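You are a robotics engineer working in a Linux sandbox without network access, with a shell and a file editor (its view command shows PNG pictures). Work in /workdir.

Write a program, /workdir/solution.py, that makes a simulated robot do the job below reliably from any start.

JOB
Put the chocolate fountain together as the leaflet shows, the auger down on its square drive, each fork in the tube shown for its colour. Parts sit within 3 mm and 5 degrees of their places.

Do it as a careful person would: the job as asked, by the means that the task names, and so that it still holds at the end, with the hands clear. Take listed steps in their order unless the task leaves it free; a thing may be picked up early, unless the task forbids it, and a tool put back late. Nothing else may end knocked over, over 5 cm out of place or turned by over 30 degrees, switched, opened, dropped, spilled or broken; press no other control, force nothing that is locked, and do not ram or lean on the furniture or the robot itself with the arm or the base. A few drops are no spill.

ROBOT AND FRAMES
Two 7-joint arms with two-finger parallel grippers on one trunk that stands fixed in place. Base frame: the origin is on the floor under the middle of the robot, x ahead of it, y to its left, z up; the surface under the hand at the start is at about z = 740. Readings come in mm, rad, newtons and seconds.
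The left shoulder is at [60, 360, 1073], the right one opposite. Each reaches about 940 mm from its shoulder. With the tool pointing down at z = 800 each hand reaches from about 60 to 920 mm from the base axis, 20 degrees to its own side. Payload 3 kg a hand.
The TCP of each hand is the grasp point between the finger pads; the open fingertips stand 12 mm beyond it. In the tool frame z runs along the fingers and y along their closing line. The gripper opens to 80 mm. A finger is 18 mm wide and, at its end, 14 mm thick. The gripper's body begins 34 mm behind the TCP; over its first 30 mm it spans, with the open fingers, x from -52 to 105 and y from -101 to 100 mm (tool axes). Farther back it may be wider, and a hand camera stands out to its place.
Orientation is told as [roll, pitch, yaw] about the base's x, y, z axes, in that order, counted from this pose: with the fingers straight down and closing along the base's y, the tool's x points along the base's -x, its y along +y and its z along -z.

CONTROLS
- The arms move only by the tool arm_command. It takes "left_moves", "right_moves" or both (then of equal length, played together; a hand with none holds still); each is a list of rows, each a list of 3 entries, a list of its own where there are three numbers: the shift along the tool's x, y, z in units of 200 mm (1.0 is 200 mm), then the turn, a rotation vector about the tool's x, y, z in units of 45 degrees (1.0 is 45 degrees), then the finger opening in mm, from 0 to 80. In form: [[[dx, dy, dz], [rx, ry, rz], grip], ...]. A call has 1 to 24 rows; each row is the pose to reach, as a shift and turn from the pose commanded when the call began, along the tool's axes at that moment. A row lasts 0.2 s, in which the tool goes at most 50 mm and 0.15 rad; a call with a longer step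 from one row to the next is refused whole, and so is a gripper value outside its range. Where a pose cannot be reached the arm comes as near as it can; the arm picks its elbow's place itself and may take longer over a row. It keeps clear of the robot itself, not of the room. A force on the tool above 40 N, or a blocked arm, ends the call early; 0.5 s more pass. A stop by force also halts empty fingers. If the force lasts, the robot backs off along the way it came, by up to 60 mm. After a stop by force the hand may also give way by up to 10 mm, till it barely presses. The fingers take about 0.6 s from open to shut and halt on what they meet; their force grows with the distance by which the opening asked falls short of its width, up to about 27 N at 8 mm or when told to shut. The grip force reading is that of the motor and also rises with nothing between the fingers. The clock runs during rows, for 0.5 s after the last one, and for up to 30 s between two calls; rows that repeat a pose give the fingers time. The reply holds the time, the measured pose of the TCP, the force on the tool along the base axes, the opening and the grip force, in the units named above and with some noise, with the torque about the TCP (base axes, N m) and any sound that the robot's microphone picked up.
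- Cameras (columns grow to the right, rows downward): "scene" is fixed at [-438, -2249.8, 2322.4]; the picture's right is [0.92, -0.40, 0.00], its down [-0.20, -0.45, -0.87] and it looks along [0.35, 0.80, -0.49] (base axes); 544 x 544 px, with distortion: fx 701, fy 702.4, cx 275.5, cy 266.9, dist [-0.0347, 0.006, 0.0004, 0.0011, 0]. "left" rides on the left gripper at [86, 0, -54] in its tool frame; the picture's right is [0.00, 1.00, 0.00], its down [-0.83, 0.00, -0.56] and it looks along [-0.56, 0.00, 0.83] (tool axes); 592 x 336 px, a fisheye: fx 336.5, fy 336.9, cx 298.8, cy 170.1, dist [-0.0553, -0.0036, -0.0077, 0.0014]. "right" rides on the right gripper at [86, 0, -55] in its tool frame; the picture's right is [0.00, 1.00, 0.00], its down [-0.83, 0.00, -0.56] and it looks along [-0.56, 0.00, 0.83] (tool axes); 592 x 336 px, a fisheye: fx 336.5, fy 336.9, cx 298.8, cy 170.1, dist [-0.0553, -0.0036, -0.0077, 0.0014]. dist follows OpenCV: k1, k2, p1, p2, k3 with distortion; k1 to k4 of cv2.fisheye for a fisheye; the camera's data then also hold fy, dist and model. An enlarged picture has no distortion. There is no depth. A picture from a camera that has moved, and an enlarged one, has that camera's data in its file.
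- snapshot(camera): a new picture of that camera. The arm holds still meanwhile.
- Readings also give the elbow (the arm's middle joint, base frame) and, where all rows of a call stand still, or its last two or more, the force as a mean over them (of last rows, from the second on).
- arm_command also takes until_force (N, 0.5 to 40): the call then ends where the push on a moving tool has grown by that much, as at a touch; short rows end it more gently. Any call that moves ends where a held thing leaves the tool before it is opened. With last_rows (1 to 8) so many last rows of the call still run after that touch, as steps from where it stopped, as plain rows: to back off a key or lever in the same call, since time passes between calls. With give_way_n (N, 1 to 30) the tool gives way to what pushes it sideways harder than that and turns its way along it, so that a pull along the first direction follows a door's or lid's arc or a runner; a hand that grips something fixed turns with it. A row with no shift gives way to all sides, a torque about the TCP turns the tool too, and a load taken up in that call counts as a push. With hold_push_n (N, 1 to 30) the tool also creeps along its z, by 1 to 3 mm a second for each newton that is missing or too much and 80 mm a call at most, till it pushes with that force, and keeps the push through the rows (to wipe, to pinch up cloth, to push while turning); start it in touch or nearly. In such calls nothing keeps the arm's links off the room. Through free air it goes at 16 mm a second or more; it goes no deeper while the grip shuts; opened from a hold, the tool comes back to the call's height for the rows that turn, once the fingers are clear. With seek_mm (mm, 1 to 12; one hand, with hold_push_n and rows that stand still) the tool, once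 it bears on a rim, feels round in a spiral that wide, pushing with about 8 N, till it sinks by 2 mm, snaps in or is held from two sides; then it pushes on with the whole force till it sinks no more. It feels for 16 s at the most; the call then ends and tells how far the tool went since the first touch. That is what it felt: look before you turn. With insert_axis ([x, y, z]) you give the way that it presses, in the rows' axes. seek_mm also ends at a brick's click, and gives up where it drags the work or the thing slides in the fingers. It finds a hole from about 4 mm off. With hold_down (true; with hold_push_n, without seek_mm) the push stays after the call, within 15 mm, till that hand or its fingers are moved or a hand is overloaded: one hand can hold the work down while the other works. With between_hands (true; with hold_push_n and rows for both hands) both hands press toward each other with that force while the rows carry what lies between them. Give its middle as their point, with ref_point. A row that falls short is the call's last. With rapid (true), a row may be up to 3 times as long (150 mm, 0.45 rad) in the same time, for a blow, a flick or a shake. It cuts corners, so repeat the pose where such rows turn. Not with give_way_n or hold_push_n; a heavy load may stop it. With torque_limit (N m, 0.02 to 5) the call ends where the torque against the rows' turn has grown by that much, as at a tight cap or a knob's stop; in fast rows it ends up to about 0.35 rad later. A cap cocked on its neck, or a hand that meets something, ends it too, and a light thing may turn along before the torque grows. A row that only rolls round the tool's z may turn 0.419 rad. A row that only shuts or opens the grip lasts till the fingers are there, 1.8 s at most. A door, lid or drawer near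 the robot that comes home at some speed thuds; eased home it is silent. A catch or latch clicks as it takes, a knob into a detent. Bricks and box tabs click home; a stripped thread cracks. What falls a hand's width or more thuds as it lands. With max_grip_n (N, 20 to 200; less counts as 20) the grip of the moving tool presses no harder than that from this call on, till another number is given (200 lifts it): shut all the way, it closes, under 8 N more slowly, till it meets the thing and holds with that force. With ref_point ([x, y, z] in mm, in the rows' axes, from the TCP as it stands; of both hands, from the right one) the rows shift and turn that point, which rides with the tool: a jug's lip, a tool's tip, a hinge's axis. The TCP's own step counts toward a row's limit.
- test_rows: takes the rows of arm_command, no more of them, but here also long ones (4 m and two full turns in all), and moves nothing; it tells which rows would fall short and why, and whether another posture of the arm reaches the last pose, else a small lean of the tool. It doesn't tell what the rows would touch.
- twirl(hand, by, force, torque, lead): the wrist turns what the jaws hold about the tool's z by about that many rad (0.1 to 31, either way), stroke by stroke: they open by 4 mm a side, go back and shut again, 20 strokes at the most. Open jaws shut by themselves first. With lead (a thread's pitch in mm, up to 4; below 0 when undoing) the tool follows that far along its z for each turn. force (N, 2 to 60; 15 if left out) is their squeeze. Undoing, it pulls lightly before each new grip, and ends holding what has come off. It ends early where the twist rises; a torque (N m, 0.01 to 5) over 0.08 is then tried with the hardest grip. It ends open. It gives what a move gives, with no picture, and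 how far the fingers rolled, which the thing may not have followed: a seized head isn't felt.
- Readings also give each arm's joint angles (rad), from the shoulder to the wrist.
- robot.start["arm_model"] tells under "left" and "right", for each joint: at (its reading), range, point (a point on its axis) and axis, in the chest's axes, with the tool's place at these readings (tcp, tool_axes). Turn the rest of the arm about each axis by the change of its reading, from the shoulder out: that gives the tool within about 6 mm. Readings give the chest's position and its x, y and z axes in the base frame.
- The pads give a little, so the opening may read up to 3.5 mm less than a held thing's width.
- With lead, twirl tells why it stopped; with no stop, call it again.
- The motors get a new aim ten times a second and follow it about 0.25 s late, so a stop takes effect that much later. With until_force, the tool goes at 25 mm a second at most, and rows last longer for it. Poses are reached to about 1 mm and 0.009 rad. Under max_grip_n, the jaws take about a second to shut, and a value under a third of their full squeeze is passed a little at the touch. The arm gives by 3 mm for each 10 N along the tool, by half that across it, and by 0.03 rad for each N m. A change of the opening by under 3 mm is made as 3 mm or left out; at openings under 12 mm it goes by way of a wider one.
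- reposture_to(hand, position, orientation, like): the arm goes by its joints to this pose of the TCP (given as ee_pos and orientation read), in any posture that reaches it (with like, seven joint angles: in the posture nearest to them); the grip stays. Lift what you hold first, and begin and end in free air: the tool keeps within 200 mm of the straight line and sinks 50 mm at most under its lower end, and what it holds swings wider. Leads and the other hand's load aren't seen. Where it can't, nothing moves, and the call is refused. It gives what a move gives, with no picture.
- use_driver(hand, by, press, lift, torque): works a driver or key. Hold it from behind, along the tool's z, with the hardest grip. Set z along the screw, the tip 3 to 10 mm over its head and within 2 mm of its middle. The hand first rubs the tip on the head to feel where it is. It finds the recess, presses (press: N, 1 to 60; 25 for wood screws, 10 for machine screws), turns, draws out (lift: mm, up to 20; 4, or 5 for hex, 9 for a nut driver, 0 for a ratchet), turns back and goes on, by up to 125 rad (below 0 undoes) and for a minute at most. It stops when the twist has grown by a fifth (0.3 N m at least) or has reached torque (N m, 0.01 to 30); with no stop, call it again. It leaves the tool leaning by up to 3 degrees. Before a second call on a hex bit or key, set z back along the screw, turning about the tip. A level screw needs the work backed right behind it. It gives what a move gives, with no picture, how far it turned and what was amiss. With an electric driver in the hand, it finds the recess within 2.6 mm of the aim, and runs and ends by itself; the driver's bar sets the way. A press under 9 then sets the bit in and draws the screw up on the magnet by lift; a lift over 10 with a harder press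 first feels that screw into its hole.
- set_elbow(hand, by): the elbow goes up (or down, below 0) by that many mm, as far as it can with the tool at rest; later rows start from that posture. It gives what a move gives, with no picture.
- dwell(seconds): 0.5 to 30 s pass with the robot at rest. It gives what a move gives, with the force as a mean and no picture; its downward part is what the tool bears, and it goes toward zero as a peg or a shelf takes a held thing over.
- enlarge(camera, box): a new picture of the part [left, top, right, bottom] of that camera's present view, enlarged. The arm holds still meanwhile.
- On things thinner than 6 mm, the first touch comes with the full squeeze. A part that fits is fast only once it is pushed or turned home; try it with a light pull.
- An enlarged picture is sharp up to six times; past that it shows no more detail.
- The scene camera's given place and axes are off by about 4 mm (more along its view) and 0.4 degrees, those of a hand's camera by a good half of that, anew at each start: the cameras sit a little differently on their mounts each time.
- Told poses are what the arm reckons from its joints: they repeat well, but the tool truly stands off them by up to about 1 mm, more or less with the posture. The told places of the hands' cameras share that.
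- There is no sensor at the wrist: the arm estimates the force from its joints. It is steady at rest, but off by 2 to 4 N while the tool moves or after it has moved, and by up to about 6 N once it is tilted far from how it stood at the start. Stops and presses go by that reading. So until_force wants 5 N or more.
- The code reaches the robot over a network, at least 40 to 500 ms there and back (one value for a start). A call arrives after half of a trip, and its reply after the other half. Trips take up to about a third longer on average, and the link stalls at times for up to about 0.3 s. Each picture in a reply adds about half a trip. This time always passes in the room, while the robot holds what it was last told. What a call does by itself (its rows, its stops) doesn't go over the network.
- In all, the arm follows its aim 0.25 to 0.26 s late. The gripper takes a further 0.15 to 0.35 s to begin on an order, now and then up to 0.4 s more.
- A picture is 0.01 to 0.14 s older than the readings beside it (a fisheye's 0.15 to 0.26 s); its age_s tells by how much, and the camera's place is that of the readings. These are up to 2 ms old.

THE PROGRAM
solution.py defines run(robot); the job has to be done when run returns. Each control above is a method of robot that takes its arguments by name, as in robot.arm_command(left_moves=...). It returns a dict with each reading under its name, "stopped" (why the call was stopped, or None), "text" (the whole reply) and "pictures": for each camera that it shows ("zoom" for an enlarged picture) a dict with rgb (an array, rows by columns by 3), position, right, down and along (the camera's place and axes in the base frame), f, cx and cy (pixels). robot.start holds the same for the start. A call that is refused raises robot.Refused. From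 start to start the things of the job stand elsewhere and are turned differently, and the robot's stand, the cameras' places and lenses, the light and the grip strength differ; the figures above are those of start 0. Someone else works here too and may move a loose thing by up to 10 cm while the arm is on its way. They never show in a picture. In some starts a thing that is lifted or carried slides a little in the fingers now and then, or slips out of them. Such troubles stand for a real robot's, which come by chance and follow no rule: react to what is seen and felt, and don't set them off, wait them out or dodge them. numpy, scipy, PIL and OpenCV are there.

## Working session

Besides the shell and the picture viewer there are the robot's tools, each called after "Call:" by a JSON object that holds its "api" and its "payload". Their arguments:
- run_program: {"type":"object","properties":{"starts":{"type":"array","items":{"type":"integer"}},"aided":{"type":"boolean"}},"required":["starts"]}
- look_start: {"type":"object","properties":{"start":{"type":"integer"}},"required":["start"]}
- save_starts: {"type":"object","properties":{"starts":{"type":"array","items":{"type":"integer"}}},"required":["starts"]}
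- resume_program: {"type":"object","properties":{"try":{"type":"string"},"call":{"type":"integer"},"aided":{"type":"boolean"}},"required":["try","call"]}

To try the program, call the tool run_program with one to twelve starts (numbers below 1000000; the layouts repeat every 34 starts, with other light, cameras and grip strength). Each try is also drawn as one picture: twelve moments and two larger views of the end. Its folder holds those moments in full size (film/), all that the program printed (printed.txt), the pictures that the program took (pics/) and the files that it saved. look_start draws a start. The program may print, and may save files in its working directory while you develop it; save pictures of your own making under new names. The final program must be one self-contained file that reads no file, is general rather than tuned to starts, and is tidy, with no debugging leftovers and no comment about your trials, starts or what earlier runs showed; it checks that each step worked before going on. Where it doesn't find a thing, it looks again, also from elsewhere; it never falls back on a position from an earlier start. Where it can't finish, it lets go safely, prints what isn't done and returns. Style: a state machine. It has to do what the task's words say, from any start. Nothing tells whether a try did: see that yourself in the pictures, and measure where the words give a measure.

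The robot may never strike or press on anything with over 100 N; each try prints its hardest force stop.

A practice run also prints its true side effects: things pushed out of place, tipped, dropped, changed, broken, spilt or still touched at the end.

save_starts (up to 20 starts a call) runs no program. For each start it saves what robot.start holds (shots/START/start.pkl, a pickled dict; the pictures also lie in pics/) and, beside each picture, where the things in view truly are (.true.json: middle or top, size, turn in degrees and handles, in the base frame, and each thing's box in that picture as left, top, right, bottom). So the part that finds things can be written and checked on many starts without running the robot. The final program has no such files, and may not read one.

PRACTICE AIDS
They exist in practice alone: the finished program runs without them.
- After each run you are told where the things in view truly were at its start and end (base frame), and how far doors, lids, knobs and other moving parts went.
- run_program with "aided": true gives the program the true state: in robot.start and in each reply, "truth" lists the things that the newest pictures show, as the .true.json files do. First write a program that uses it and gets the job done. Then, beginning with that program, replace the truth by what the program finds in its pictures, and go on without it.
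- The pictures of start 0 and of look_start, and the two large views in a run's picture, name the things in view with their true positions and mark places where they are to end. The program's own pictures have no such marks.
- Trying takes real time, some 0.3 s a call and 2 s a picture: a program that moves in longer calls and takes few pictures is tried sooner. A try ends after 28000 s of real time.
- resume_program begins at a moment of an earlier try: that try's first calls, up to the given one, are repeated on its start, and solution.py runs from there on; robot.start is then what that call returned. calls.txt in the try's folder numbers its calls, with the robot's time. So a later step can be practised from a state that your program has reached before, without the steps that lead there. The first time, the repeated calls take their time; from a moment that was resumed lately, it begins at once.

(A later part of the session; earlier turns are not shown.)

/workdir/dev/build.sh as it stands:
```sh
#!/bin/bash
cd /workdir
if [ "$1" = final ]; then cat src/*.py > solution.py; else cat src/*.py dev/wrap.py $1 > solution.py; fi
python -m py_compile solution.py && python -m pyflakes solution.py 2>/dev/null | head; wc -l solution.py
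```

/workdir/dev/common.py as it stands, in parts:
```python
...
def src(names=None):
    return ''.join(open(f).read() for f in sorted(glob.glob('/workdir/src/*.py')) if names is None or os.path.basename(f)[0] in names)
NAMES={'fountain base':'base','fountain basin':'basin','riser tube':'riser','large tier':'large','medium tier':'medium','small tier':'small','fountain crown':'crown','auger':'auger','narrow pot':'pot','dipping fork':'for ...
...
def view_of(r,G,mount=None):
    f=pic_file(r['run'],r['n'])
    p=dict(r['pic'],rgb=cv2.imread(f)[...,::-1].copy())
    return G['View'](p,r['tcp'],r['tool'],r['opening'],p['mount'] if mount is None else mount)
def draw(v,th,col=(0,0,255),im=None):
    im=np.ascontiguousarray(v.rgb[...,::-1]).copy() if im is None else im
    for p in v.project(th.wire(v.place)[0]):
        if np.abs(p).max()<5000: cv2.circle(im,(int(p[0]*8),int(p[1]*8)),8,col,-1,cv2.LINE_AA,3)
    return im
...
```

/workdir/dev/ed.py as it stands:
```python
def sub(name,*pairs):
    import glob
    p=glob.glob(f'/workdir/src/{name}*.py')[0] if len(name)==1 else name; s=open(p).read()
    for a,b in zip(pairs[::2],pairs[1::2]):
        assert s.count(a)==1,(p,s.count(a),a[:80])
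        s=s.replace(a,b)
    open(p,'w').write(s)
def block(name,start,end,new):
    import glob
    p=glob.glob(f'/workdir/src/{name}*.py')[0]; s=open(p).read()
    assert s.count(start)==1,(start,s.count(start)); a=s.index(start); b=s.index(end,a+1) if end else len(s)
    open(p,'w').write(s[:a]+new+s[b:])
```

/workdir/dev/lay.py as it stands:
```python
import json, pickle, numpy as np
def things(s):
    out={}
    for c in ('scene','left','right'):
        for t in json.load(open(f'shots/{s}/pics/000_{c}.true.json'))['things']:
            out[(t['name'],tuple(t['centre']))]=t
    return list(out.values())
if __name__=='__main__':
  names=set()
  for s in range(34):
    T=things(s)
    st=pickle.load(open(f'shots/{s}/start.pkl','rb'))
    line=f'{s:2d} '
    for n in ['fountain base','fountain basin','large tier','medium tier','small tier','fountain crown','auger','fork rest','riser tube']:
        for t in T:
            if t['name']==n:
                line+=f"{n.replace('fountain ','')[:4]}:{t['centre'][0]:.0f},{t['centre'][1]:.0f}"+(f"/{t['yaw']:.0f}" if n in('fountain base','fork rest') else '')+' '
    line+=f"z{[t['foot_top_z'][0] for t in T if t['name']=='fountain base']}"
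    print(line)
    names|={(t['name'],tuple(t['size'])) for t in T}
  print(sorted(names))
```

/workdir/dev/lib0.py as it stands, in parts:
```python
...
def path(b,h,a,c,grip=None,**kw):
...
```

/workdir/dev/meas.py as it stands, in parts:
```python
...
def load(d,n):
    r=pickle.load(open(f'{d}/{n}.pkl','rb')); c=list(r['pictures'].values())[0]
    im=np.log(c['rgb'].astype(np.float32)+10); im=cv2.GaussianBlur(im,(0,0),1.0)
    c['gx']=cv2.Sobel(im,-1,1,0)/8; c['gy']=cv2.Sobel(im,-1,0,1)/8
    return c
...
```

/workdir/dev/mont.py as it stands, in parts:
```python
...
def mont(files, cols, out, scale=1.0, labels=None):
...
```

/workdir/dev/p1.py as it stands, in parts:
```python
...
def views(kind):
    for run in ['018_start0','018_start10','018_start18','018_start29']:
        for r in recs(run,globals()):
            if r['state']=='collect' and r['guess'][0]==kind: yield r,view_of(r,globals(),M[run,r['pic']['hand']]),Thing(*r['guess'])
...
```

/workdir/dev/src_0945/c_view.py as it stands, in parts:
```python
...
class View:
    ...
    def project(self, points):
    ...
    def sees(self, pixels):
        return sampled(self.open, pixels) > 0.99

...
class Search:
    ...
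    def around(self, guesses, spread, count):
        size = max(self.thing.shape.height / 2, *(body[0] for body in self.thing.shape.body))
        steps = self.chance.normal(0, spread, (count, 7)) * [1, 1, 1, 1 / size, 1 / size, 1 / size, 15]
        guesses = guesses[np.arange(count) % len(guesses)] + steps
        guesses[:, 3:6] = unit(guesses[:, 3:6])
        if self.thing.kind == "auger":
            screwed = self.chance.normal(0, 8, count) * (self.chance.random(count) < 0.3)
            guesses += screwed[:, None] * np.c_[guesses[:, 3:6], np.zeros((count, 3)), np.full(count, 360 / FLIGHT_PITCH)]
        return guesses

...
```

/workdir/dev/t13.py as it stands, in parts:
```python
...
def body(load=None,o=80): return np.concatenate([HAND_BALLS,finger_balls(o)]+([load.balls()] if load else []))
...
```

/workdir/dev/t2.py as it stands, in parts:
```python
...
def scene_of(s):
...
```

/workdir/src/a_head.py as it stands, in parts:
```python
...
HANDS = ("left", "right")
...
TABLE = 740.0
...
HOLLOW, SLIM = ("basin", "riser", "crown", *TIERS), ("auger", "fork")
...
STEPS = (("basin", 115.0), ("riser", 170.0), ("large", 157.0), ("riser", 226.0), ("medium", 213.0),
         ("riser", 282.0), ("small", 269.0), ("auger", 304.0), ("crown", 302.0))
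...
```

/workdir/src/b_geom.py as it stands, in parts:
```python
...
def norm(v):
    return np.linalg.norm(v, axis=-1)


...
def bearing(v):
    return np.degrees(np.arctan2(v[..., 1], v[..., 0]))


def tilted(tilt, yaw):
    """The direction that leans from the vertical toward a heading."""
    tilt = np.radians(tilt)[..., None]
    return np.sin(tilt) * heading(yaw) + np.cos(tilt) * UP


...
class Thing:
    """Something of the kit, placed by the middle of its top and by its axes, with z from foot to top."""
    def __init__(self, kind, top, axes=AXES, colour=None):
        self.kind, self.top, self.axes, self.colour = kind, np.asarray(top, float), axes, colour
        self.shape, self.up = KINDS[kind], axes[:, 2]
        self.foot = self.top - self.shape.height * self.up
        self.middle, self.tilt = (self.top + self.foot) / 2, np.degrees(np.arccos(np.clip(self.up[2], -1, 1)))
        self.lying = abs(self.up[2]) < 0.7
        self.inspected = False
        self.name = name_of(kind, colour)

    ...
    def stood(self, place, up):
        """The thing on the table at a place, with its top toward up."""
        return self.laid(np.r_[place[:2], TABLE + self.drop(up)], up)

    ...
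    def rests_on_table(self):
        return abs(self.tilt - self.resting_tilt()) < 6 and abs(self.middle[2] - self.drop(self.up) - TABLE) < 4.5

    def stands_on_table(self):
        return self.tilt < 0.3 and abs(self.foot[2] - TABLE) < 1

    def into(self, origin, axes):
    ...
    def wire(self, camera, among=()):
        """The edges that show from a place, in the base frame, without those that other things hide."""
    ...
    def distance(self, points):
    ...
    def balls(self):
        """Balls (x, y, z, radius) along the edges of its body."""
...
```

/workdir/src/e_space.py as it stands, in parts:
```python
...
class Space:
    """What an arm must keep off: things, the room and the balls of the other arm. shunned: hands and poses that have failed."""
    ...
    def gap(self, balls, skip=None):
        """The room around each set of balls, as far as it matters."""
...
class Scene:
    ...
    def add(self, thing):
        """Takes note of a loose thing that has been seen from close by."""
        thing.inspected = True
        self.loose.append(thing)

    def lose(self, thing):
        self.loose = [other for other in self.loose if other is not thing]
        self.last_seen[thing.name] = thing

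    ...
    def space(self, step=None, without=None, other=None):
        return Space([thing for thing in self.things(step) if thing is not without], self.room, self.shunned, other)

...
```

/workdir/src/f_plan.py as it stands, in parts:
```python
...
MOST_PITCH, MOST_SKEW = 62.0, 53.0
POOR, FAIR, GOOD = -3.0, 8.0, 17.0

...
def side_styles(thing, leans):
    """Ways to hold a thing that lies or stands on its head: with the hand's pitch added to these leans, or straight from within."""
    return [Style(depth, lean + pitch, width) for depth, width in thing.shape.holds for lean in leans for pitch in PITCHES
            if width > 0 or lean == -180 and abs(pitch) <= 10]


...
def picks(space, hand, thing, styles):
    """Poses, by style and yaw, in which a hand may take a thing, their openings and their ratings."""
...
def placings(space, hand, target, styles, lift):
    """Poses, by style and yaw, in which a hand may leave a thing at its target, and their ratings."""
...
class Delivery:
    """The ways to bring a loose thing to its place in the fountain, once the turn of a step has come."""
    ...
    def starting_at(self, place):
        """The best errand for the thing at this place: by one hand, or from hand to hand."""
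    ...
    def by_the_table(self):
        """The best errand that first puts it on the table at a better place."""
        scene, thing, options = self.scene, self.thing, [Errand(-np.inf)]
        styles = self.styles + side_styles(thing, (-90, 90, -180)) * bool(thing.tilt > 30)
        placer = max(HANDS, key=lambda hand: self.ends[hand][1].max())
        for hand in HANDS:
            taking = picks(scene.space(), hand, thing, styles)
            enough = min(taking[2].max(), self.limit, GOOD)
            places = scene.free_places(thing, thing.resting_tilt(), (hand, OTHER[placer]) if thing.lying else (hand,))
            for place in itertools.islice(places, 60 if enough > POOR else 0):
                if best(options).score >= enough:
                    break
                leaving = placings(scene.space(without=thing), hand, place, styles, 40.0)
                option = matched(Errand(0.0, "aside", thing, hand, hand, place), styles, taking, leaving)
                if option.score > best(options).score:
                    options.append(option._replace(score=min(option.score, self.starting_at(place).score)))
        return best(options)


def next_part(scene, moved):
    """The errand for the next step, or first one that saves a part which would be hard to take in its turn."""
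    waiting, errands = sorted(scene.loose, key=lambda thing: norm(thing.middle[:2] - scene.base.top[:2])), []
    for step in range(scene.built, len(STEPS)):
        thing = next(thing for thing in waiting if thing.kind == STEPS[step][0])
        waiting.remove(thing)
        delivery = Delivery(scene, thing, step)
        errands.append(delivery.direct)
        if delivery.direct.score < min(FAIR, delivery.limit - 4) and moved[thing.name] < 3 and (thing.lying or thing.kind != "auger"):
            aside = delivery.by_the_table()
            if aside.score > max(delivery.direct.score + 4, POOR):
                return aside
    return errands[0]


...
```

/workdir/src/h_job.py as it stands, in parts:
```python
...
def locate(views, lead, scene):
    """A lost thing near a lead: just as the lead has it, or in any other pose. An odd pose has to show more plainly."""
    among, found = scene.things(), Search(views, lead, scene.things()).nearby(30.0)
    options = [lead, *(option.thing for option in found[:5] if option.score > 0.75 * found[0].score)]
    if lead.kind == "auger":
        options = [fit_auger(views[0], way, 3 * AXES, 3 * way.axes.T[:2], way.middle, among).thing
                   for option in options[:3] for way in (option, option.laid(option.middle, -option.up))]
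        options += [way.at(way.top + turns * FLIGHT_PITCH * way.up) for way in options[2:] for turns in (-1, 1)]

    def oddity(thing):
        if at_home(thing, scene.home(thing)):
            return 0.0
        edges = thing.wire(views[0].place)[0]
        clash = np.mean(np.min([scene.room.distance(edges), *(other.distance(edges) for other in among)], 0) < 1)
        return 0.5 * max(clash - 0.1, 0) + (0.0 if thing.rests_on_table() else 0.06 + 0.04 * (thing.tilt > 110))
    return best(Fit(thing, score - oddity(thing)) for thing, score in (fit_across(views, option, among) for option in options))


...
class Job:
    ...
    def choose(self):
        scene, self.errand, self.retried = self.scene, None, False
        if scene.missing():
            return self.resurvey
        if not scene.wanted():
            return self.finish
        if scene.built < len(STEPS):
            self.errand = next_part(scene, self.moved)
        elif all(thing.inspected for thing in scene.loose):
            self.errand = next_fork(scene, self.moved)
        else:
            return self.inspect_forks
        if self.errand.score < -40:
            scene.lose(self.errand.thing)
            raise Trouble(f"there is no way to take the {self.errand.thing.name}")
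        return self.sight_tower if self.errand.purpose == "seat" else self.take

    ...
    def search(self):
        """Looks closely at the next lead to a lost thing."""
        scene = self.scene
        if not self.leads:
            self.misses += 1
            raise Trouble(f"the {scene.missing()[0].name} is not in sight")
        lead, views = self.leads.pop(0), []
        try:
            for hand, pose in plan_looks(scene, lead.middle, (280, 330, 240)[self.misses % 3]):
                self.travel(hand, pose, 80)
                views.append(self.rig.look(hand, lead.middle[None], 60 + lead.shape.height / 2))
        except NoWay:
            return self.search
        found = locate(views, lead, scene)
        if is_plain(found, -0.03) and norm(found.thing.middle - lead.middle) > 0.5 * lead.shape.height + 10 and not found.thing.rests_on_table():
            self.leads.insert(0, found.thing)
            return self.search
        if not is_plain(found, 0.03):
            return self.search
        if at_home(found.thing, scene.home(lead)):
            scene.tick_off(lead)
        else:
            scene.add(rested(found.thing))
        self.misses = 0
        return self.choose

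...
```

```bash
cd /workdir && python - <<'E'
import sys; sys.path.insert(0,'dev')
from ed import *
sub('b','''        self.lying = abs(self.up[2]) < 0.7
''','''        self.lying, self.size = abs(self.up[2]) < 0.7, max(self.shape.height / 2, self.shape.body and max(self.shape.body)[0] or 0)
''')
sub('b','''max(self.shape.height / 2, self.shape.body and max(self.shape.body)[0] or 0)''','''max([self.shape.height / 2, *(body[0] for body in self.shape.body)])''')
sub('c','''        size = max(self.thing.shape.height / 2, *(body[0] for body in self.thing.shape.body))
        steps = self.chance.normal(0, spread, (count, 7)) * [1, 1, 1, 1 / size, 1 / size, 1 / size, 15]
''','''        steps = self.chance.normal(0, spread, (count, 7)) * [1, 1, 1, *[1 / self.thing.size] * 3, 15]
''')
sub('h','''        edges = thing.wire(views[0].place)[0]
        clash = np.mean(np.min([scene.room.distance(edges), *(other.distance(edges) for other in among)], 0) < 1)
        return 0.5 * max(clash - 0.1, 0) + (0.0 if thing.rests_on_table() else 0.06 + 0.04 * (thing.tilt > 110))
''','''        edges = thing.wire(views[0].place)[0]
        clash = np.mean(np.min([scene.room.distance(edges), *(other.distance(edges) for other in among)], 0) < 1)
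        shown = np.mean([view.sees(view.project(edges)) for view in views])
        return max(clash - 0.5, 0) + 0.6 * max(0.75 - shown, 0) + (not thing.rests_on_table()) * (0.06 + 0.04 * (thing.tilt > 110))
''',
'''An odd pose has to show more plainly."""''','''It has to show more plainly in an odd pose,
    in the place of another thing, or at the edge of the views."""''',
'''60 + lead.shape.height / 2))''','''60 + lead.size))''',
'''> 0.5 * lead.shape.height + 10 and not found.thing.rests_on_table():''','''> lead.size + 20:''')
E
cat > dev/w7.py <<'E'
from t2 import *
exec(src('gh'))
np.set_printoptions(suppress=True,precision=1,linewidth=220)
ims=[]
for arg in sys.argv[1:]:
  run,ns=arg.split(':'); run=glob.glob('runs/'+run)[0]; R=scene_of(int(run.split('start')[1])%34).room
  for L in pickle.load(open(run+'/locs.pkl','rb')):
    if L['views'][0]['n'] not in map(int,ns.split(',')): continue
    V=[view_of(dict(v,run=run),globals()) for v in L['views']]; K=[Thing(*k) for k in L['known']]; lead=Thing(*L['lead'])
    class S:
        things=lambda s:K
        home=lambda s,t:None
        room=R
    t0=time.time(); f=locate(V,lead,S()); T=[t for v in V for t in v.picture['truth'] if NAMES.get(t['name'])==lead.kind]
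    print(run,L['views'][0]['n'],round(f.score,2),f.thing.middle,round(f.thing.tilt),[(t['centre'],t['tilt']) for t in T[:1]],round(time.time()-t0),flush=True)
    ims+=[np.ascontiguousarray(draw(v,f.thing)[::-1,::-1]) for v in V]
mont(ims,6,'v/a.png',0.4)
E
timeout 550 python dev/w7.py 030_start9:147 030_start17:567,715,173 025_start23:228 030_start15:338,355 030_start3:747,918,964 030_start0:736 027_start27:509
```

```text
runs/030_start9 147 0.43 [854.7 -46.3 762.9] 80 [([638.0, -89.0, 765.0], 79)] 6
runs/030_start17 173 0.32 [ 657.1 -195.   765.6] 96 [([521.0, 220.0, 762.0], 5)] 5
runs/030_start17 567 0.58 [557.  244.9 755.8] 0 [([558.0, 243.0, 760.0], 0)] 5
runs/030_start17 715 0.57 [507.7 316.9 756.3] 1 [([508.0, 315.0, 760.0], 0)] 5
runs/025_start23 228 0.67 [595.1 211.2 755. ] 0 [([595.0, 211.0, 760.0], 0)] 4
runs/030_start15 338 0.31 [521.8  22.7 873.8] 4 [([263.0, -192.0, 23.0], 90)] 5
runs/030_start15 355 0.26 [520.3  22.8 875.7] 1 [([263.0, -192.0, 23.0], 90)] 6
runs/030_start3 747 0.63 [630.4 177.5 843.6] 0 [([629.0, 177.0, 843.0], 0)] 26
runs/030_start3 918 0.63 [629.5 176.8 842.3] 0 [([629.0, 177.0, 843.0], 0)] 17
runs/030_start3 964 0.56 [630.1 177.3 843.3] 0 [([629.0, 177.0, 843.0], 0)] 25
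runs/030_start0 736 0.53 [717.1 301.4 846.8] 2 [([718.0, 301.0, 850.0], 0)] 23
runs/027_start27 509 0.5 [828.8 444.2 846.2] 1 [([828.0, 445.0, 850.0], 0)] 23
```

```bash
cd /workdir && python - <<'E'
import sys; sys.path.insert(0,'dev')
from ed import *
sub('b','''        return self.tilt < 0.3 and abs(self.foot[2] - TABLE) < 1
''','''        return self.kind not in SLIM and self.tilt < 0.3 and abs(self.foot[2] - TABLE) < 1
''')
E
cat > dev/t18.py <<'E'
from t2 import *
np.set_printoptions(suppress=True,precision=0,linewidth=200)
def fallen(seed,kind):
    rng=np.random.default_rng(seed); s=int(rng.integers(34)); S=scene_of(s)
    step=9 if kind=='fork' else int(rng.choice([i for i,(k,_) in enumerate(STEPS) if k==kind]))
    for i in range(step):
        S.lose(min((t for t in S.loose if t.kind==STEPS[i][0]),key=lambda t:norm(t.middle[:2]-S.base.top[:2]))); S.built+=1
    th=min((t for t in S.loose if t.kind==kind),key=lambda t:norm(t.middle[:2]-S.base.top[:2])); S.lose(th)
    tilts={'riser':[90,90,90,0,180],'crown':[79,0,180],'small':[0,180,118],'auger':[90],'fork':[90],'basin':[0]}.get(kind,[0,180]); tilt=rng.choice(tilts)
    while True:
        a=rng.random(); p=(a*th.middle[:2]+(1-a)*S.base.top[:2]+rng.normal(0,70,2)); t=th.stood(p,tilted(float(tilt),rng.uniform(0,360)))
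        B=t.balls()+[0,0,8,0]; g=Space(S.things(),S.room,[]).gap(B)
        g=min(g,S.space().room.distance(t.middle[None]+[0,0,60])[0]-t.size)
        if kind=='fork' and norm(t.middle[:2]-S.rest)<110: continue
        if g>0 and p[0]>335: break
    S.add(t); return s,S,t
if __name__=='__main__':
  for kind in sys.argv[1].split(','):
    sc=[]; t0=time.time()
    for seed in range(int(sys.argv[2]),int(sys.argv[3])):
        s,S,t=fallen(seed,kind); D=Delivery(S,t,S.built); d=D.direct.score; a=-999
        if d<min(FAIR,D.limit-4): a=D.by_the_table().score
        b=a if a>max(d+4,POOR) else d; sc.append(b)
        if b<POOR: print(f'  {kind} seed {seed} s{s} at {t.middle} tilt {t.tilt:.0f} yaw {bearing(t.up):.0f} rel {((t.middle-S.base.top)@S.base.axes)[:2]} direct {d:.0f} aside {a:.0f} limit {D.limit:.0f}',flush=True)
    sc=np.array(sc); print(kind,'n',len(sc),'<POOR',(sc<POOR).sum(),'<-40',(sc<-40).sum(),f'{time.time()-t0:.0f}s',flush=True)
E
(timeout 560 python dev/t18.py auger,crown,large 0 40 > /tmp/a.txt &  timeout 560 python dev/t18.py riser,small,medium,basin 0 40 > /tmp/b.txt; wait); cat /tmp/a.txt /tmp/b.txt
```

```text
  riser seed 4 s24 at [ 991. -372.  774.] tilt 180 yaw 136 rel [417. 343.] direct -537 aside -inf limit 25
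  riser seed 18 s30 at [752. -47. 762.] tilt 90 yaw 44 rel [130. 115.] direct -24 aside -inf limit 25
  riser seed 29 s31 at [ 717. -159.  762.] tilt 90 yaw 17 rel [ 117. -126.] direct -29 aside -inf limit 25
  riser seed 34 s2 at [ 531. -153.  762.] tilt 90 yaw -13 rel [201. -23.] direct -22 aside -inf limit 25
riser n 40 <POOR 4 <-40 1 31s
  small seed 1 s16 at [805. 108. 756.] tilt 180 yaw 112 rel [-73. 168.] direct -18 aside -inf limit 22
  small seed 4 s24 at [751. 229. 768.] tilt 118 yaw 155 rel [-195.  134.] direct -99 aside -inf limit 22
  small seed 5 s22 at [665. 218. 768.] tilt 118 yaw 19 rel [-161. -139.] direct -49 aside -inf limit 22
  small seed 9 s14 at [831. 226. 768.] tilt 118 yaw 10 rel [-269. -106.] direct -28 aside -inf limit 22
  small seed 10 s26 at [644. 119. 768.] tilt 118 yaw 153 rel [ -38. -120.] direct -54 aside -inf limit 22
  small seed 13 s30 at [799. 243. 768.] tilt 118 yaw 28 rel [-162.  151.] direct -52 aside -inf limit 22
  small seed 14 s5 at [495. -77. 768.] tilt 118 yaw -129 rel [ 72. 121.] direct -61 aside -inf limit 22
  small seed 15 s31 at [797. 170. 768.] tilt 118 yaw 140 rel [202. 201.] direct -75 aside -inf limit 22
  small seed 17 s25 at [694. 143. 768.] tilt 118 yaw 59 rel [-127. -186.] direct -63 aside -inf limit 22
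  small seed 21 s10 at [542. 243. 768.] tilt 118 yaw -133 rel [ -10. -252.] direct -14 aside -inf limit 22
  small seed 23 s1 at [736.  52. 768.] tilt 118 yaw -125 rel [  82. -129.] direct -56 aside -inf limit 22
  small seed 27 s0 at [753. 233. 768.] tilt 118 yaw 106 rel [ -50. -284.] direct -44 aside -inf limit 22
  small seed 28 s22 at [681. 165. 768.] tilt 118 yaw 18 rel [-166.  -84.] direct -62 aside -inf limit 22
  small seed 31 s18 at [729. 134. 768.] tilt 118 yaw -106 rel [126. 194.] direct -54 aside -inf limit 22
  small seed 37 s5 at [583. 229. 768.] tilt 118 yaw 115 rel [-115. -136.] direct -54 aside -inf limit 22
  small seed 38 s8 at [684. 164. 756.] tilt 180 yaw 158 rel [-115.   24.] direct -17 aside -inf limit 22
small n 40 <POOR 16 <-40 12 11s
  medium seed 0 s28 at [983. 480. 757.] tilt 180 yaw -164 rel [-406.  384.] direct -608 aside -inf limit 22
  medium seed 1 s16 at [925. 359. 757.] tilt 180 yaw 112 rel [-320.  296.] direct -542 aside -inf limit 22
  medium seed 5 s22 at [795. 421. 757.] tilt 180 yaw 19 rel [-328. -314.] direct -22 aside -inf limit 22
  medium seed 7 s32 at [833. 398. 757.] tilt 180 yaw 108 rel [-355.  217.] direct -17 aside -inf limit 22
  medium seed 13 s30 at [872. 439. 757.] tilt 180 yaw 28 rel [-360.  217.] direct -19 aside -inf limit 22
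  medium seed 16 s18 at [879. 436. 757.] tilt 180 yaw 142 rel [170. 529.] direct -6 aside -inf limit 22
  medium seed 27 s0 at [793.  33. 757.] tilt 180 yaw -25 rel [-118.  -92.] direct -21 aside -inf limit 22
  medium seed 28 s22 at [823. 388. 757.] tilt 180 yaw 18 rel [-349. -276.] direct -9 aside -inf limit 22
  medium seed 35 s3 at [947. 306. 757.] tilt 0 yaw 0 rel [ 165. -451.] direct -41 aside -inf limit 22
medium n 40 <POOR 9 <-40 3 12s
```

```bash
cd /workdir && sed -i 's/t.middle\[None\]+\[0,0,60\])\[0\]-t.size)/t.middle[None]+[0,0,60])[0]-min(t.size,60))/' dev/t18.py && (timeout 400 python dev/t18.py auger 0 60 > /tmp/a.txt &  timeout 400 python dev/t18.py crown,large,basin,fork 0 40 > /tmp/b.txt; wait); cat /tmp/a.txt /tmp/b.txt
```

```text
  auger seed 0 s28 at [748. 111. 754.] tilt 90 yaw -67 rel [-69. 106.] direct -46 aside -5 limit 23
  auger seed 1 s16 at [791. 242. 754.] tilt 90 yaw 112 rel [-208.  159.] direct -47 aside -inf limit 25
  auger seed 2 s28 at [768. 284. 754.] tilt 90 yaw 99 rel [-238.  146.] direct -27 aside -5 limit 23
  auger seed 4 s24 at [773. 281. 754.] tilt 90 yaw 155 rel [-246.  159.] direct -9 aside -5 limit 25
  auger seed 8 s24 at [767. 263. 754.] tilt 90 yaw -47 rel [-228.  152.] direct -532 aside -5 limit 25
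  auger seed 10 s26 at [651. 139. 754.] tilt 90 yaw 153 rel [ -35. -142.] direct -27 aside -inf limit 25
  auger seed 13 s30 at [777. 331. 754.] tilt 90 yaw 28 rel [-248.  126.] direct -564 aside -5 limit 25
  auger seed 17 s25 at [834. 326. 754.] tilt 90 yaw -156 rel [-274. -363.] direct -65 aside -4 limit 25
  auger seed 18 s30 at [746. 210. 754.] tilt 90 yaw -11 rel [-126.   99.] direct -619 aside -inf limit 25
  auger seed 20 s30 at [776. 238. 754.] tilt 90 yaw 147 rel [-155.  129.] direct -24 aside -inf limit 25
  auger seed 27 s0 at [536. 180. 754.] tilt 90 yaw -11 rel [ 157. -201.] direct -28 aside -5 limit 23
  auger seed 35 s3 at [753. 140. 754.] tilt 90 yaw 35 rel [  84. -210.] direct -92 aside -inf limit 25
  auger seed 38 s8 at [683. 168. 754.] tilt 90 yaw 158 rel [-119.   22.] direct -5 aside -5 limit 25
  auger seed 42 s3 at [772. 111. 754.] tilt 90 yaw -160 rel [  51. -216.] direct -49 aside -inf limit 25
  auger seed 49 s1 at [748.   3. 754.] tilt 90 yaw -124 rel [  33. -141.] direct -83 aside -inf limit 25
  auger seed 53 s25 at [730. 127. 754.] tilt 90 yaw 38 rel [-163. -168.] direct -151 aside -5 limit 25
auger n 60 <POOR 16 <-40 10 156s
  crown seed 0 s28 at [772. -49. 756.] tilt 0 yaw 0 rel [ 92. 109.] direct -23 aside -inf limit 25
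  crown seed 4 s24 at [841.  81. 756.] tilt 180 yaw -141 rel [-43. 216.] direct -11 aside -inf limit 25
  crown seed 7 s32 at [701.   8. 756.] tilt 0 yaw 0 rel [ 46. 127.] direct -4 aside -inf limit 25
  crown seed 8 s24 at [772.  30. 765.] tilt 79 yaw 67 rel [  4. 145.] direct -8 aside -inf limit 25
  crown seed 11 s4 at [779. -16. 765.] tilt 79 yaw 53 rel [ -6. 184.] direct -39 aside -inf limit 25
  crown seed 12 s20 at [ 841. -188.  765.] tilt 79 yaw 126 rel [180. 291.] direct -6 aside -inf limit 25
  crown seed 13 s30 at [844. 116. 756.] tilt 180 yaw 30 rel [-36. 200.] direct -26 aside -inf limit 25
  crown seed 15 s31 at [827. -87. 756.] tilt 180 yaw -160 rel [228. -57.] direct -12 aside -inf limit 25
  crown seed 18 s30 at [814.  49. 756.] tilt 0 yaw 0 rel [ 32. 173.] direct -20 aside -inf limit 25
  crown seed 20 s30 at [820. 135. 765.] tilt 79 yaw 147 rel [-54. 176.] direct -39 aside -inf limit 25
  crown seed 23 s1 at [819. -10. 756.] tilt 180 yaw -102 rel [  20. -212.] direct -9 aside -inf limit 25
  crown seed 29 s31 at [ 727. -150.  765.] tilt 79 yaw 47 rel [ 127. -117.] direct -27 aside -inf limit 25
  crown seed 30 s3 at [712.  57. 765.] tilt 79 yaw 144 rel [  22. -141.] direct -33 aside -inf limit 25
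  crown seed 34 s2 at [763.   4. 765.] tilt 79 yaw -172 rel [  6. 178.] direct -16 aside -inf limit 25
  crown seed 36 s13 at [685.  45. 765.] tilt 79 yaw 89 rel [-104.  -55.] direct -19 aside -inf limit 25
  crown seed 38 s8 at [773. -11. 756.] tilt 0 yaw 0 rel [ 48. 133.] direct -16 aside -inf limit 25
crown n 40 <POOR 16 <-40 0 18s
large n 40 <POOR 0 <-40 0 13s
basin n 40 <POOR 0 <-40 0 12s
  fork seed 3 s27 at [582.  -3. 746.] tilt 90 yaw 34 rel [-102.    8.] direct -38 aside -inf limit 25
  fork seed 10 s26 at [468. -70. 746.] tilt 90 yaw -57 rel [ 20. 132.] direct -18 aside -inf limit 25
  fork seed 31 s18 at [ 531. -146.  746.] tilt 90 yaw 154 rel [  30. -135.] direct -10 aside -inf limit 21
  fork seed 33 s29 at [616. -79. 746.] tilt 90 yaw -148 rel [ 113. -111.] direct -14 aside -inf limit 21
fork n 40 <POOR 4 <-40 0 51s
```

```bash
cd /workdir && cat > dev/t19.py <<'E'
from t18 import *
for seed in map(int,sys.argv[2:]):
    s,S,t=fallen(seed,sys.argv[1]); D=Delivery(S,t,S.built); styles=D.styles+side_styles(t,(-90,90,-180))
    for h in HANDS:
        P,O,R=picks(S.space(),h,t,styles); i,j=np.unravel_index(R.argmax(),R.shape); print(seed,h,'take %.0f'%R.max(),styles[i],P[i,j])
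    e=D.by_the_table()
    if e.thing:
        n=D.starting_at(e.target); L=placings(S.space(without=t),e.hand,e.target,[e.style],40.)[1].max()
        print('   aside',e.score,e.hand,e.style,e.target.middle,bearing(e.target.up),'leave',L,'next',n.score,n.hand,n.placer,n.style,n.pick,n.drop)
E
python dev/t19.py auger 0 2 8 13 27 1 10 18 20 35 42 49
```

```text
0 left take 15 Style(depth=195, lean=-98, width=14.8) [713. 196. 754. -67.  -8.]
0 right take -42 Style(depth=np.float64(2.282129294397153), lean=-48, width=14.0) [787.  19. 756. -90.  42.]
   aside -4.710748346108286 left Style(depth=195, lean=114, width=14.8) [400.  10. 754.] 90.0 leave 21.744627085851103 next -4.710748346108286 right right Style(depth=np.float64(2.0079875413726853), lean=-35, width=14.0) [400. 110. 755.  90.  55.] [ 652.   30. 1042.   15.  -35.]
2 left take 22 Style(depth=12, lean=-80, width=14) [754. 373. 754.  99.  10.]
2 right take -540 Style(depth=195, lean=138, width=14.8) [ 783.  192.  756. -126.   48.]
   aside -4.710748346108286 left Style(depth=12, lean=-66, width=14) [400.  10. 754.] 90.0 leave 20.846478485890948 next -4.710748346108286 right right Style(depth=np.float64(2.0079875413726853), lean=-35, width=14.0) [400. 110. 755.  90.  55.] [ 652.   30. 1042.   15.  -35.]
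8 left take 19 Style(depth=195, lean=-90, width=14.8) [703. 330. 754. -47.   0.]
8 right take -581 Style(depth=195, lean=-42, width=14.8) [703. 330. 756. -99.  48.]
   aside -4.710748346108286 left Style(depth=195, lean=-90, width=14.8) [400. -10. 754.] -90.00000000000001 leave 19.377653959792966 next -4.710748346108286 left left Style(depth=np.float64(2.0079875413726853), lean=-35, width=14.0) [ 400. -110.  755.  -90.   55.] [ 627.   27. 1042.  -52.  -35.]
13 left take 15 Style(depth=195, lean=-98, width=14.8) [695. 287. 754.  28.  -8.]
13 right take -528 Style(depth=195, lean=138, width=14.8) [695. 287. 756. 215.  48.]
   aside -4.710748346108286 left Style(depth=195, lean=90, width=14.8) [400.  10. 754.] 90.0 leave 24.624627085851102 next -4.710748346108286 right right Style(depth=np.float64(2.0079875413726853), lean=-35, width=14.0) [400. 110. 755.  90.  55.] [ 642.   87. 1042.   52.  -35.]
27 left take 18 Style(depth=12, lean=-90, width=14) [625. 163. 754. -26.   0.]
27 right take 18 Style(depth=195, lean=-90, width=14.8) [445. 197. 754. -11.   0.]
   aside -4.606827555845234 left Style(depth=12, lean=-90, width=14) [480. 350. 754.] 29.999999999999996 leave 23.480122345989585 next -4.606827555845234 left left Style(depth=np.float64(2.0079875413726853), lean=-35, width=14.0) [567. 400. 755.  30.  55.] [ 664.  -41. 1042.  -45.  -35.]
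1 left take -8 Style(depth=195, lean=82, width=14.8) [826. 156. 754. -38.  -8.]
1 right take -558 Style(depth=195, lean=138, width=14.8) [ 826.  156.  756. -120.   48.]
10 left take -12 Style(depth=12, lean=126, width=14) [571. 180. 756.  26.  36.]
10 right take -26 Style(depth=12, lean=-60, width=14) [571. 180. 756. 153.  30.]
18 left take -9 Style(depth=195, lean=-54, width=14.8) [655. 227. 756.  34.  36.]
18 right take -32 Style(depth=195, lean=138, width=14.8) [655. 227. 756. 169.  48.]
20 left take -5 Style(depth=12, lean=100, width=14) [700. 287. 754. -40.  10.]
20 right take -543 Style(depth=np.float64(2.060086637041543), lean=-42, width=14.0) [692. 292. 756. 200.  48.]
35 left take -9 Style(depth=12, lean=-90, width=14) [828. 191. 754.  20.   0.]
35 right take -23 Style(depth=195, lean=82, width=14.8) [678.  87. 754. 215.  -8.]
42 left take -6 Style(depth=195, lean=75, width=14.8) [859. 142. 755.   5. -15.]
42 right take -25 Style(depth=12, lean=-98, width=14) [686.  81. 754. 200.  -8.]
49 left take -5 Style(depth=195, lean=90, width=14.8) [800.  80. 754.  56.   0.]
49 right take -46 Style(depth=195, lean=-54, width=14.8) [ 800.   80.  756. -109.   36.]
```

```bash
cd /workdir && python - <<'E'
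import sys; sys.path.insert(0,'dev')
from ed import *
sub('f','POOR, FAIR, GOOD = -3.0, 8.0, 17.0','HOPELESS, POOR, FAIR, GOOD = -40.0, -3.0, 8.0, 17.0',
'60 if enough > POOR else 0','60 if enough > self.direct.score + 4 else 0',
'''            if aside.score > max(delivery.direct.score + 4, POOR):
''','''            if aside.score > max(delivery.direct.score + 4, POOR if step > scene.built else HOPELESS):
''')
sub('h','if self.errand.score < -40:','if self.errand.score < HOPELESS:')
sub('dev/t18.py','a>max(d+4,POOR)','a>max(d+4,-40)')
E
(timeout 550 python dev/t18.py auger 0 60 > /tmp/a.txt &  timeout 550 python dev/t18.py crown,riser,fork 0 40 > /tmp/b.txt; wait); cat /tmp/a.txt /tmp/b.txt
```

```text
  auger seed 0 s28 at [748. 111. 754.] tilt 90 yaw -67 rel [-69. 106.] direct -46 aside -5 limit 23
  auger seed 1 s16 at [791. 242. 754.] tilt 90 yaw 112 rel [-208.  159.] direct -47 aside -8 limit 25
  auger seed 2 s28 at [768. 284. 754.] tilt 90 yaw 99 rel [-238.  146.] direct -27 aside -5 limit 23
  auger seed 4 s24 at [773. 281. 754.] tilt 90 yaw 155 rel [-246.  159.] direct -9 aside -5 limit 25
  auger seed 8 s24 at [767. 263. 754.] tilt 90 yaw -47 rel [-228.  152.] direct -532 aside -5 limit 25
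  auger seed 10 s26 at [651. 139. 754.] tilt 90 yaw 153 rel [ -35. -142.] direct -27 aside -12 limit 25
  auger seed 13 s30 at [777. 331. 754.] tilt 90 yaw 28 rel [-248.  126.] direct -564 aside -5 limit 25
  auger seed 17 s25 at [834. 326. 754.] tilt 90 yaw -156 rel [-274. -363.] direct -65 aside -4 limit 25
  auger seed 18 s30 at [746. 210. 754.] tilt 90 yaw -11 rel [-126.   99.] direct -619 aside -9 limit 25
  auger seed 20 s30 at [776. 238. 754.] tilt 90 yaw 147 rel [-155.  129.] direct -24 aside -5 limit 25
  auger seed 27 s0 at [536. 180. 754.] tilt 90 yaw -11 rel [ 157. -201.] direct -28 aside -5 limit 23
  auger seed 35 s3 at [753. 140. 754.] tilt 90 yaw 35 rel [  84. -210.] direct -92 aside -9 limit 25
  auger seed 38 s8 at [683. 168. 754.] tilt 90 yaw 158 rel [-119.   22.] direct -5 aside -5 limit 25
  auger seed 42 s3 at [772. 111. 754.] tilt 90 yaw -160 rel [  51. -216.] direct -49 aside -6 limit 25
  auger seed 49 s1 at [748.   3. 754.] tilt 90 yaw -124 rel [  33. -141.] direct -83 aside -5 limit 25
  auger seed 53 s25 at [730. 127. 754.] tilt 90 yaw 38 rel [-163. -168.] direct -151 aside -5 limit 25
auger n 60 <POOR 16 <-40 0 173s
  crown seed 0 s28 at [772. -49. 756.] tilt 0 yaw 0 rel [ 92. 109.] direct -23 aside -inf limit 25
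  crown seed 4 s24 at [841.  81. 756.] tilt 180 yaw -141 rel [-43. 216.] direct -11 aside -inf limit 25
  crown seed 7 s32 at [701.   8. 756.] tilt 0 yaw 0 rel [ 46. 127.] direct -4 aside -inf limit 25
  crown seed 8 s24 at [772.  30. 765.] tilt 79 yaw 67 rel [  4. 145.] direct -8 aside -inf limit 25
  crown seed 11 s4 at [779. -16. 765.] tilt 79 yaw 53 rel [ -6. 184.] direct -39 aside -24 limit 25
  crown seed 12 s20 at [ 841. -188.  765.] tilt 79 yaw 126 rel [180. 291.] direct -6 aside -inf limit 25
  crown seed 13 s30 at [844. 116. 756.] tilt 180 yaw 30 rel [-36. 200.] direct -26 aside -inf limit 25
  crown seed 15 s31 at [827. -87. 756.] tilt 180 yaw -160 rel [228. -57.] direct -12 aside -inf limit 25
  crown seed 18 s30 at [814.  49. 756.] tilt 0 yaw 0 rel [ 32. 173.] direct -20 aside -inf limit 25
  crown seed 20 s30 at [820. 135. 765.] tilt 79 yaw 147 rel [-54. 176.] direct -39 aside -inf limit 25
  crown seed 23 s1 at [819. -10. 756.] tilt 180 yaw -102 rel [  20. -212.] direct -9 aside -inf limit 25
  crown seed 29 s31 at [ 727. -150.  765.] tilt 79 yaw 47 rel [ 127. -117.] direct -27 aside -15 limit 25
  crown seed 30 s3 at [712.  57. 765.] tilt 79 yaw 144 rel [  22. -141.] direct -33 aside -inf limit 25
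  crown seed 34 s2 at [763.   4. 765.] tilt 79 yaw -172 rel [  6. 178.] direct -16 aside -inf limit 25
  crown seed 36 s13 at [685.  45. 765.] tilt 79 yaw 89 rel [-104.  -55.] direct -19 aside -inf limit 25
  crown seed 38 s8 at [773. -11. 756.] tilt 0 yaw 0 rel [ 48. 133.] direct -16 aside -inf limit 25
crown n 40 <POOR 16 <-40 0 19s
  riser seed 4 s24 at [ 991. -372.  774.] tilt 180 yaw 136 rel [417. 343.] direct -537 aside -inf limit 25
  riser seed 18 s30 at [752. -47. 762.] tilt 90 yaw 44 rel [130. 115.] direct -24 aside -inf limit 25
  riser seed 29 s31 at [ 717. -159.  762.] tilt 90 yaw 17 rel [ 117. -126.] direct -29 aside -23 limit 25
  riser seed 34 s2 at [ 531. -153.  762.] tilt 90 yaw -13 rel [201. -23.] direct -22 aside -11 limit 25
riser n 40 <POOR 4 <-40 1 28s
  fork seed 3 s27 at [582.  -3. 746.] tilt 90 yaw 34 rel [-102.    8.] direct -38 aside -30 limit 25
  fork seed 10 s26 at [468. -70. 746.] tilt 90 yaw -57 rel [ 20. 132.] direct -18 aside -3 limit 25
  fork seed 31 s18 at [ 531. -146.  746.] tilt 90 yaw 154 rel [  30. -135.] direct -10 aside -4 limit 21
  fork seed 33 s29 at [616. -79. 746.] tilt 90 yaw -148 rel [ 113. -111.] direct -14 aside -inf limit 21
fork n 40 <POOR 4 <-40 0 54s
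```

```bash
cd /workdir && cat > dev/x8.py <<'E'
_P=dict(basin=.1,riser=.25,large=.1,medium=.25,small=.25,auger=.75,crown=.6,fork=.15); _WALL=3600
E
sed -n '2,$p' dev/x6.py >> dev/x8.py; head -3 dev/x8.py | cut -c1-200; dev/build.sh dev/x8.py
```

```text
_P=dict(basin=.1,riser=.25,large=.1,medium=.25,small=.25,auger=.75,crown=.6,fork=.15); _WALL=3600

_rng=np.random.default_rng(int(_time.time()*1000)%100000); _cmd=Rig._command
2223 solution.py
```

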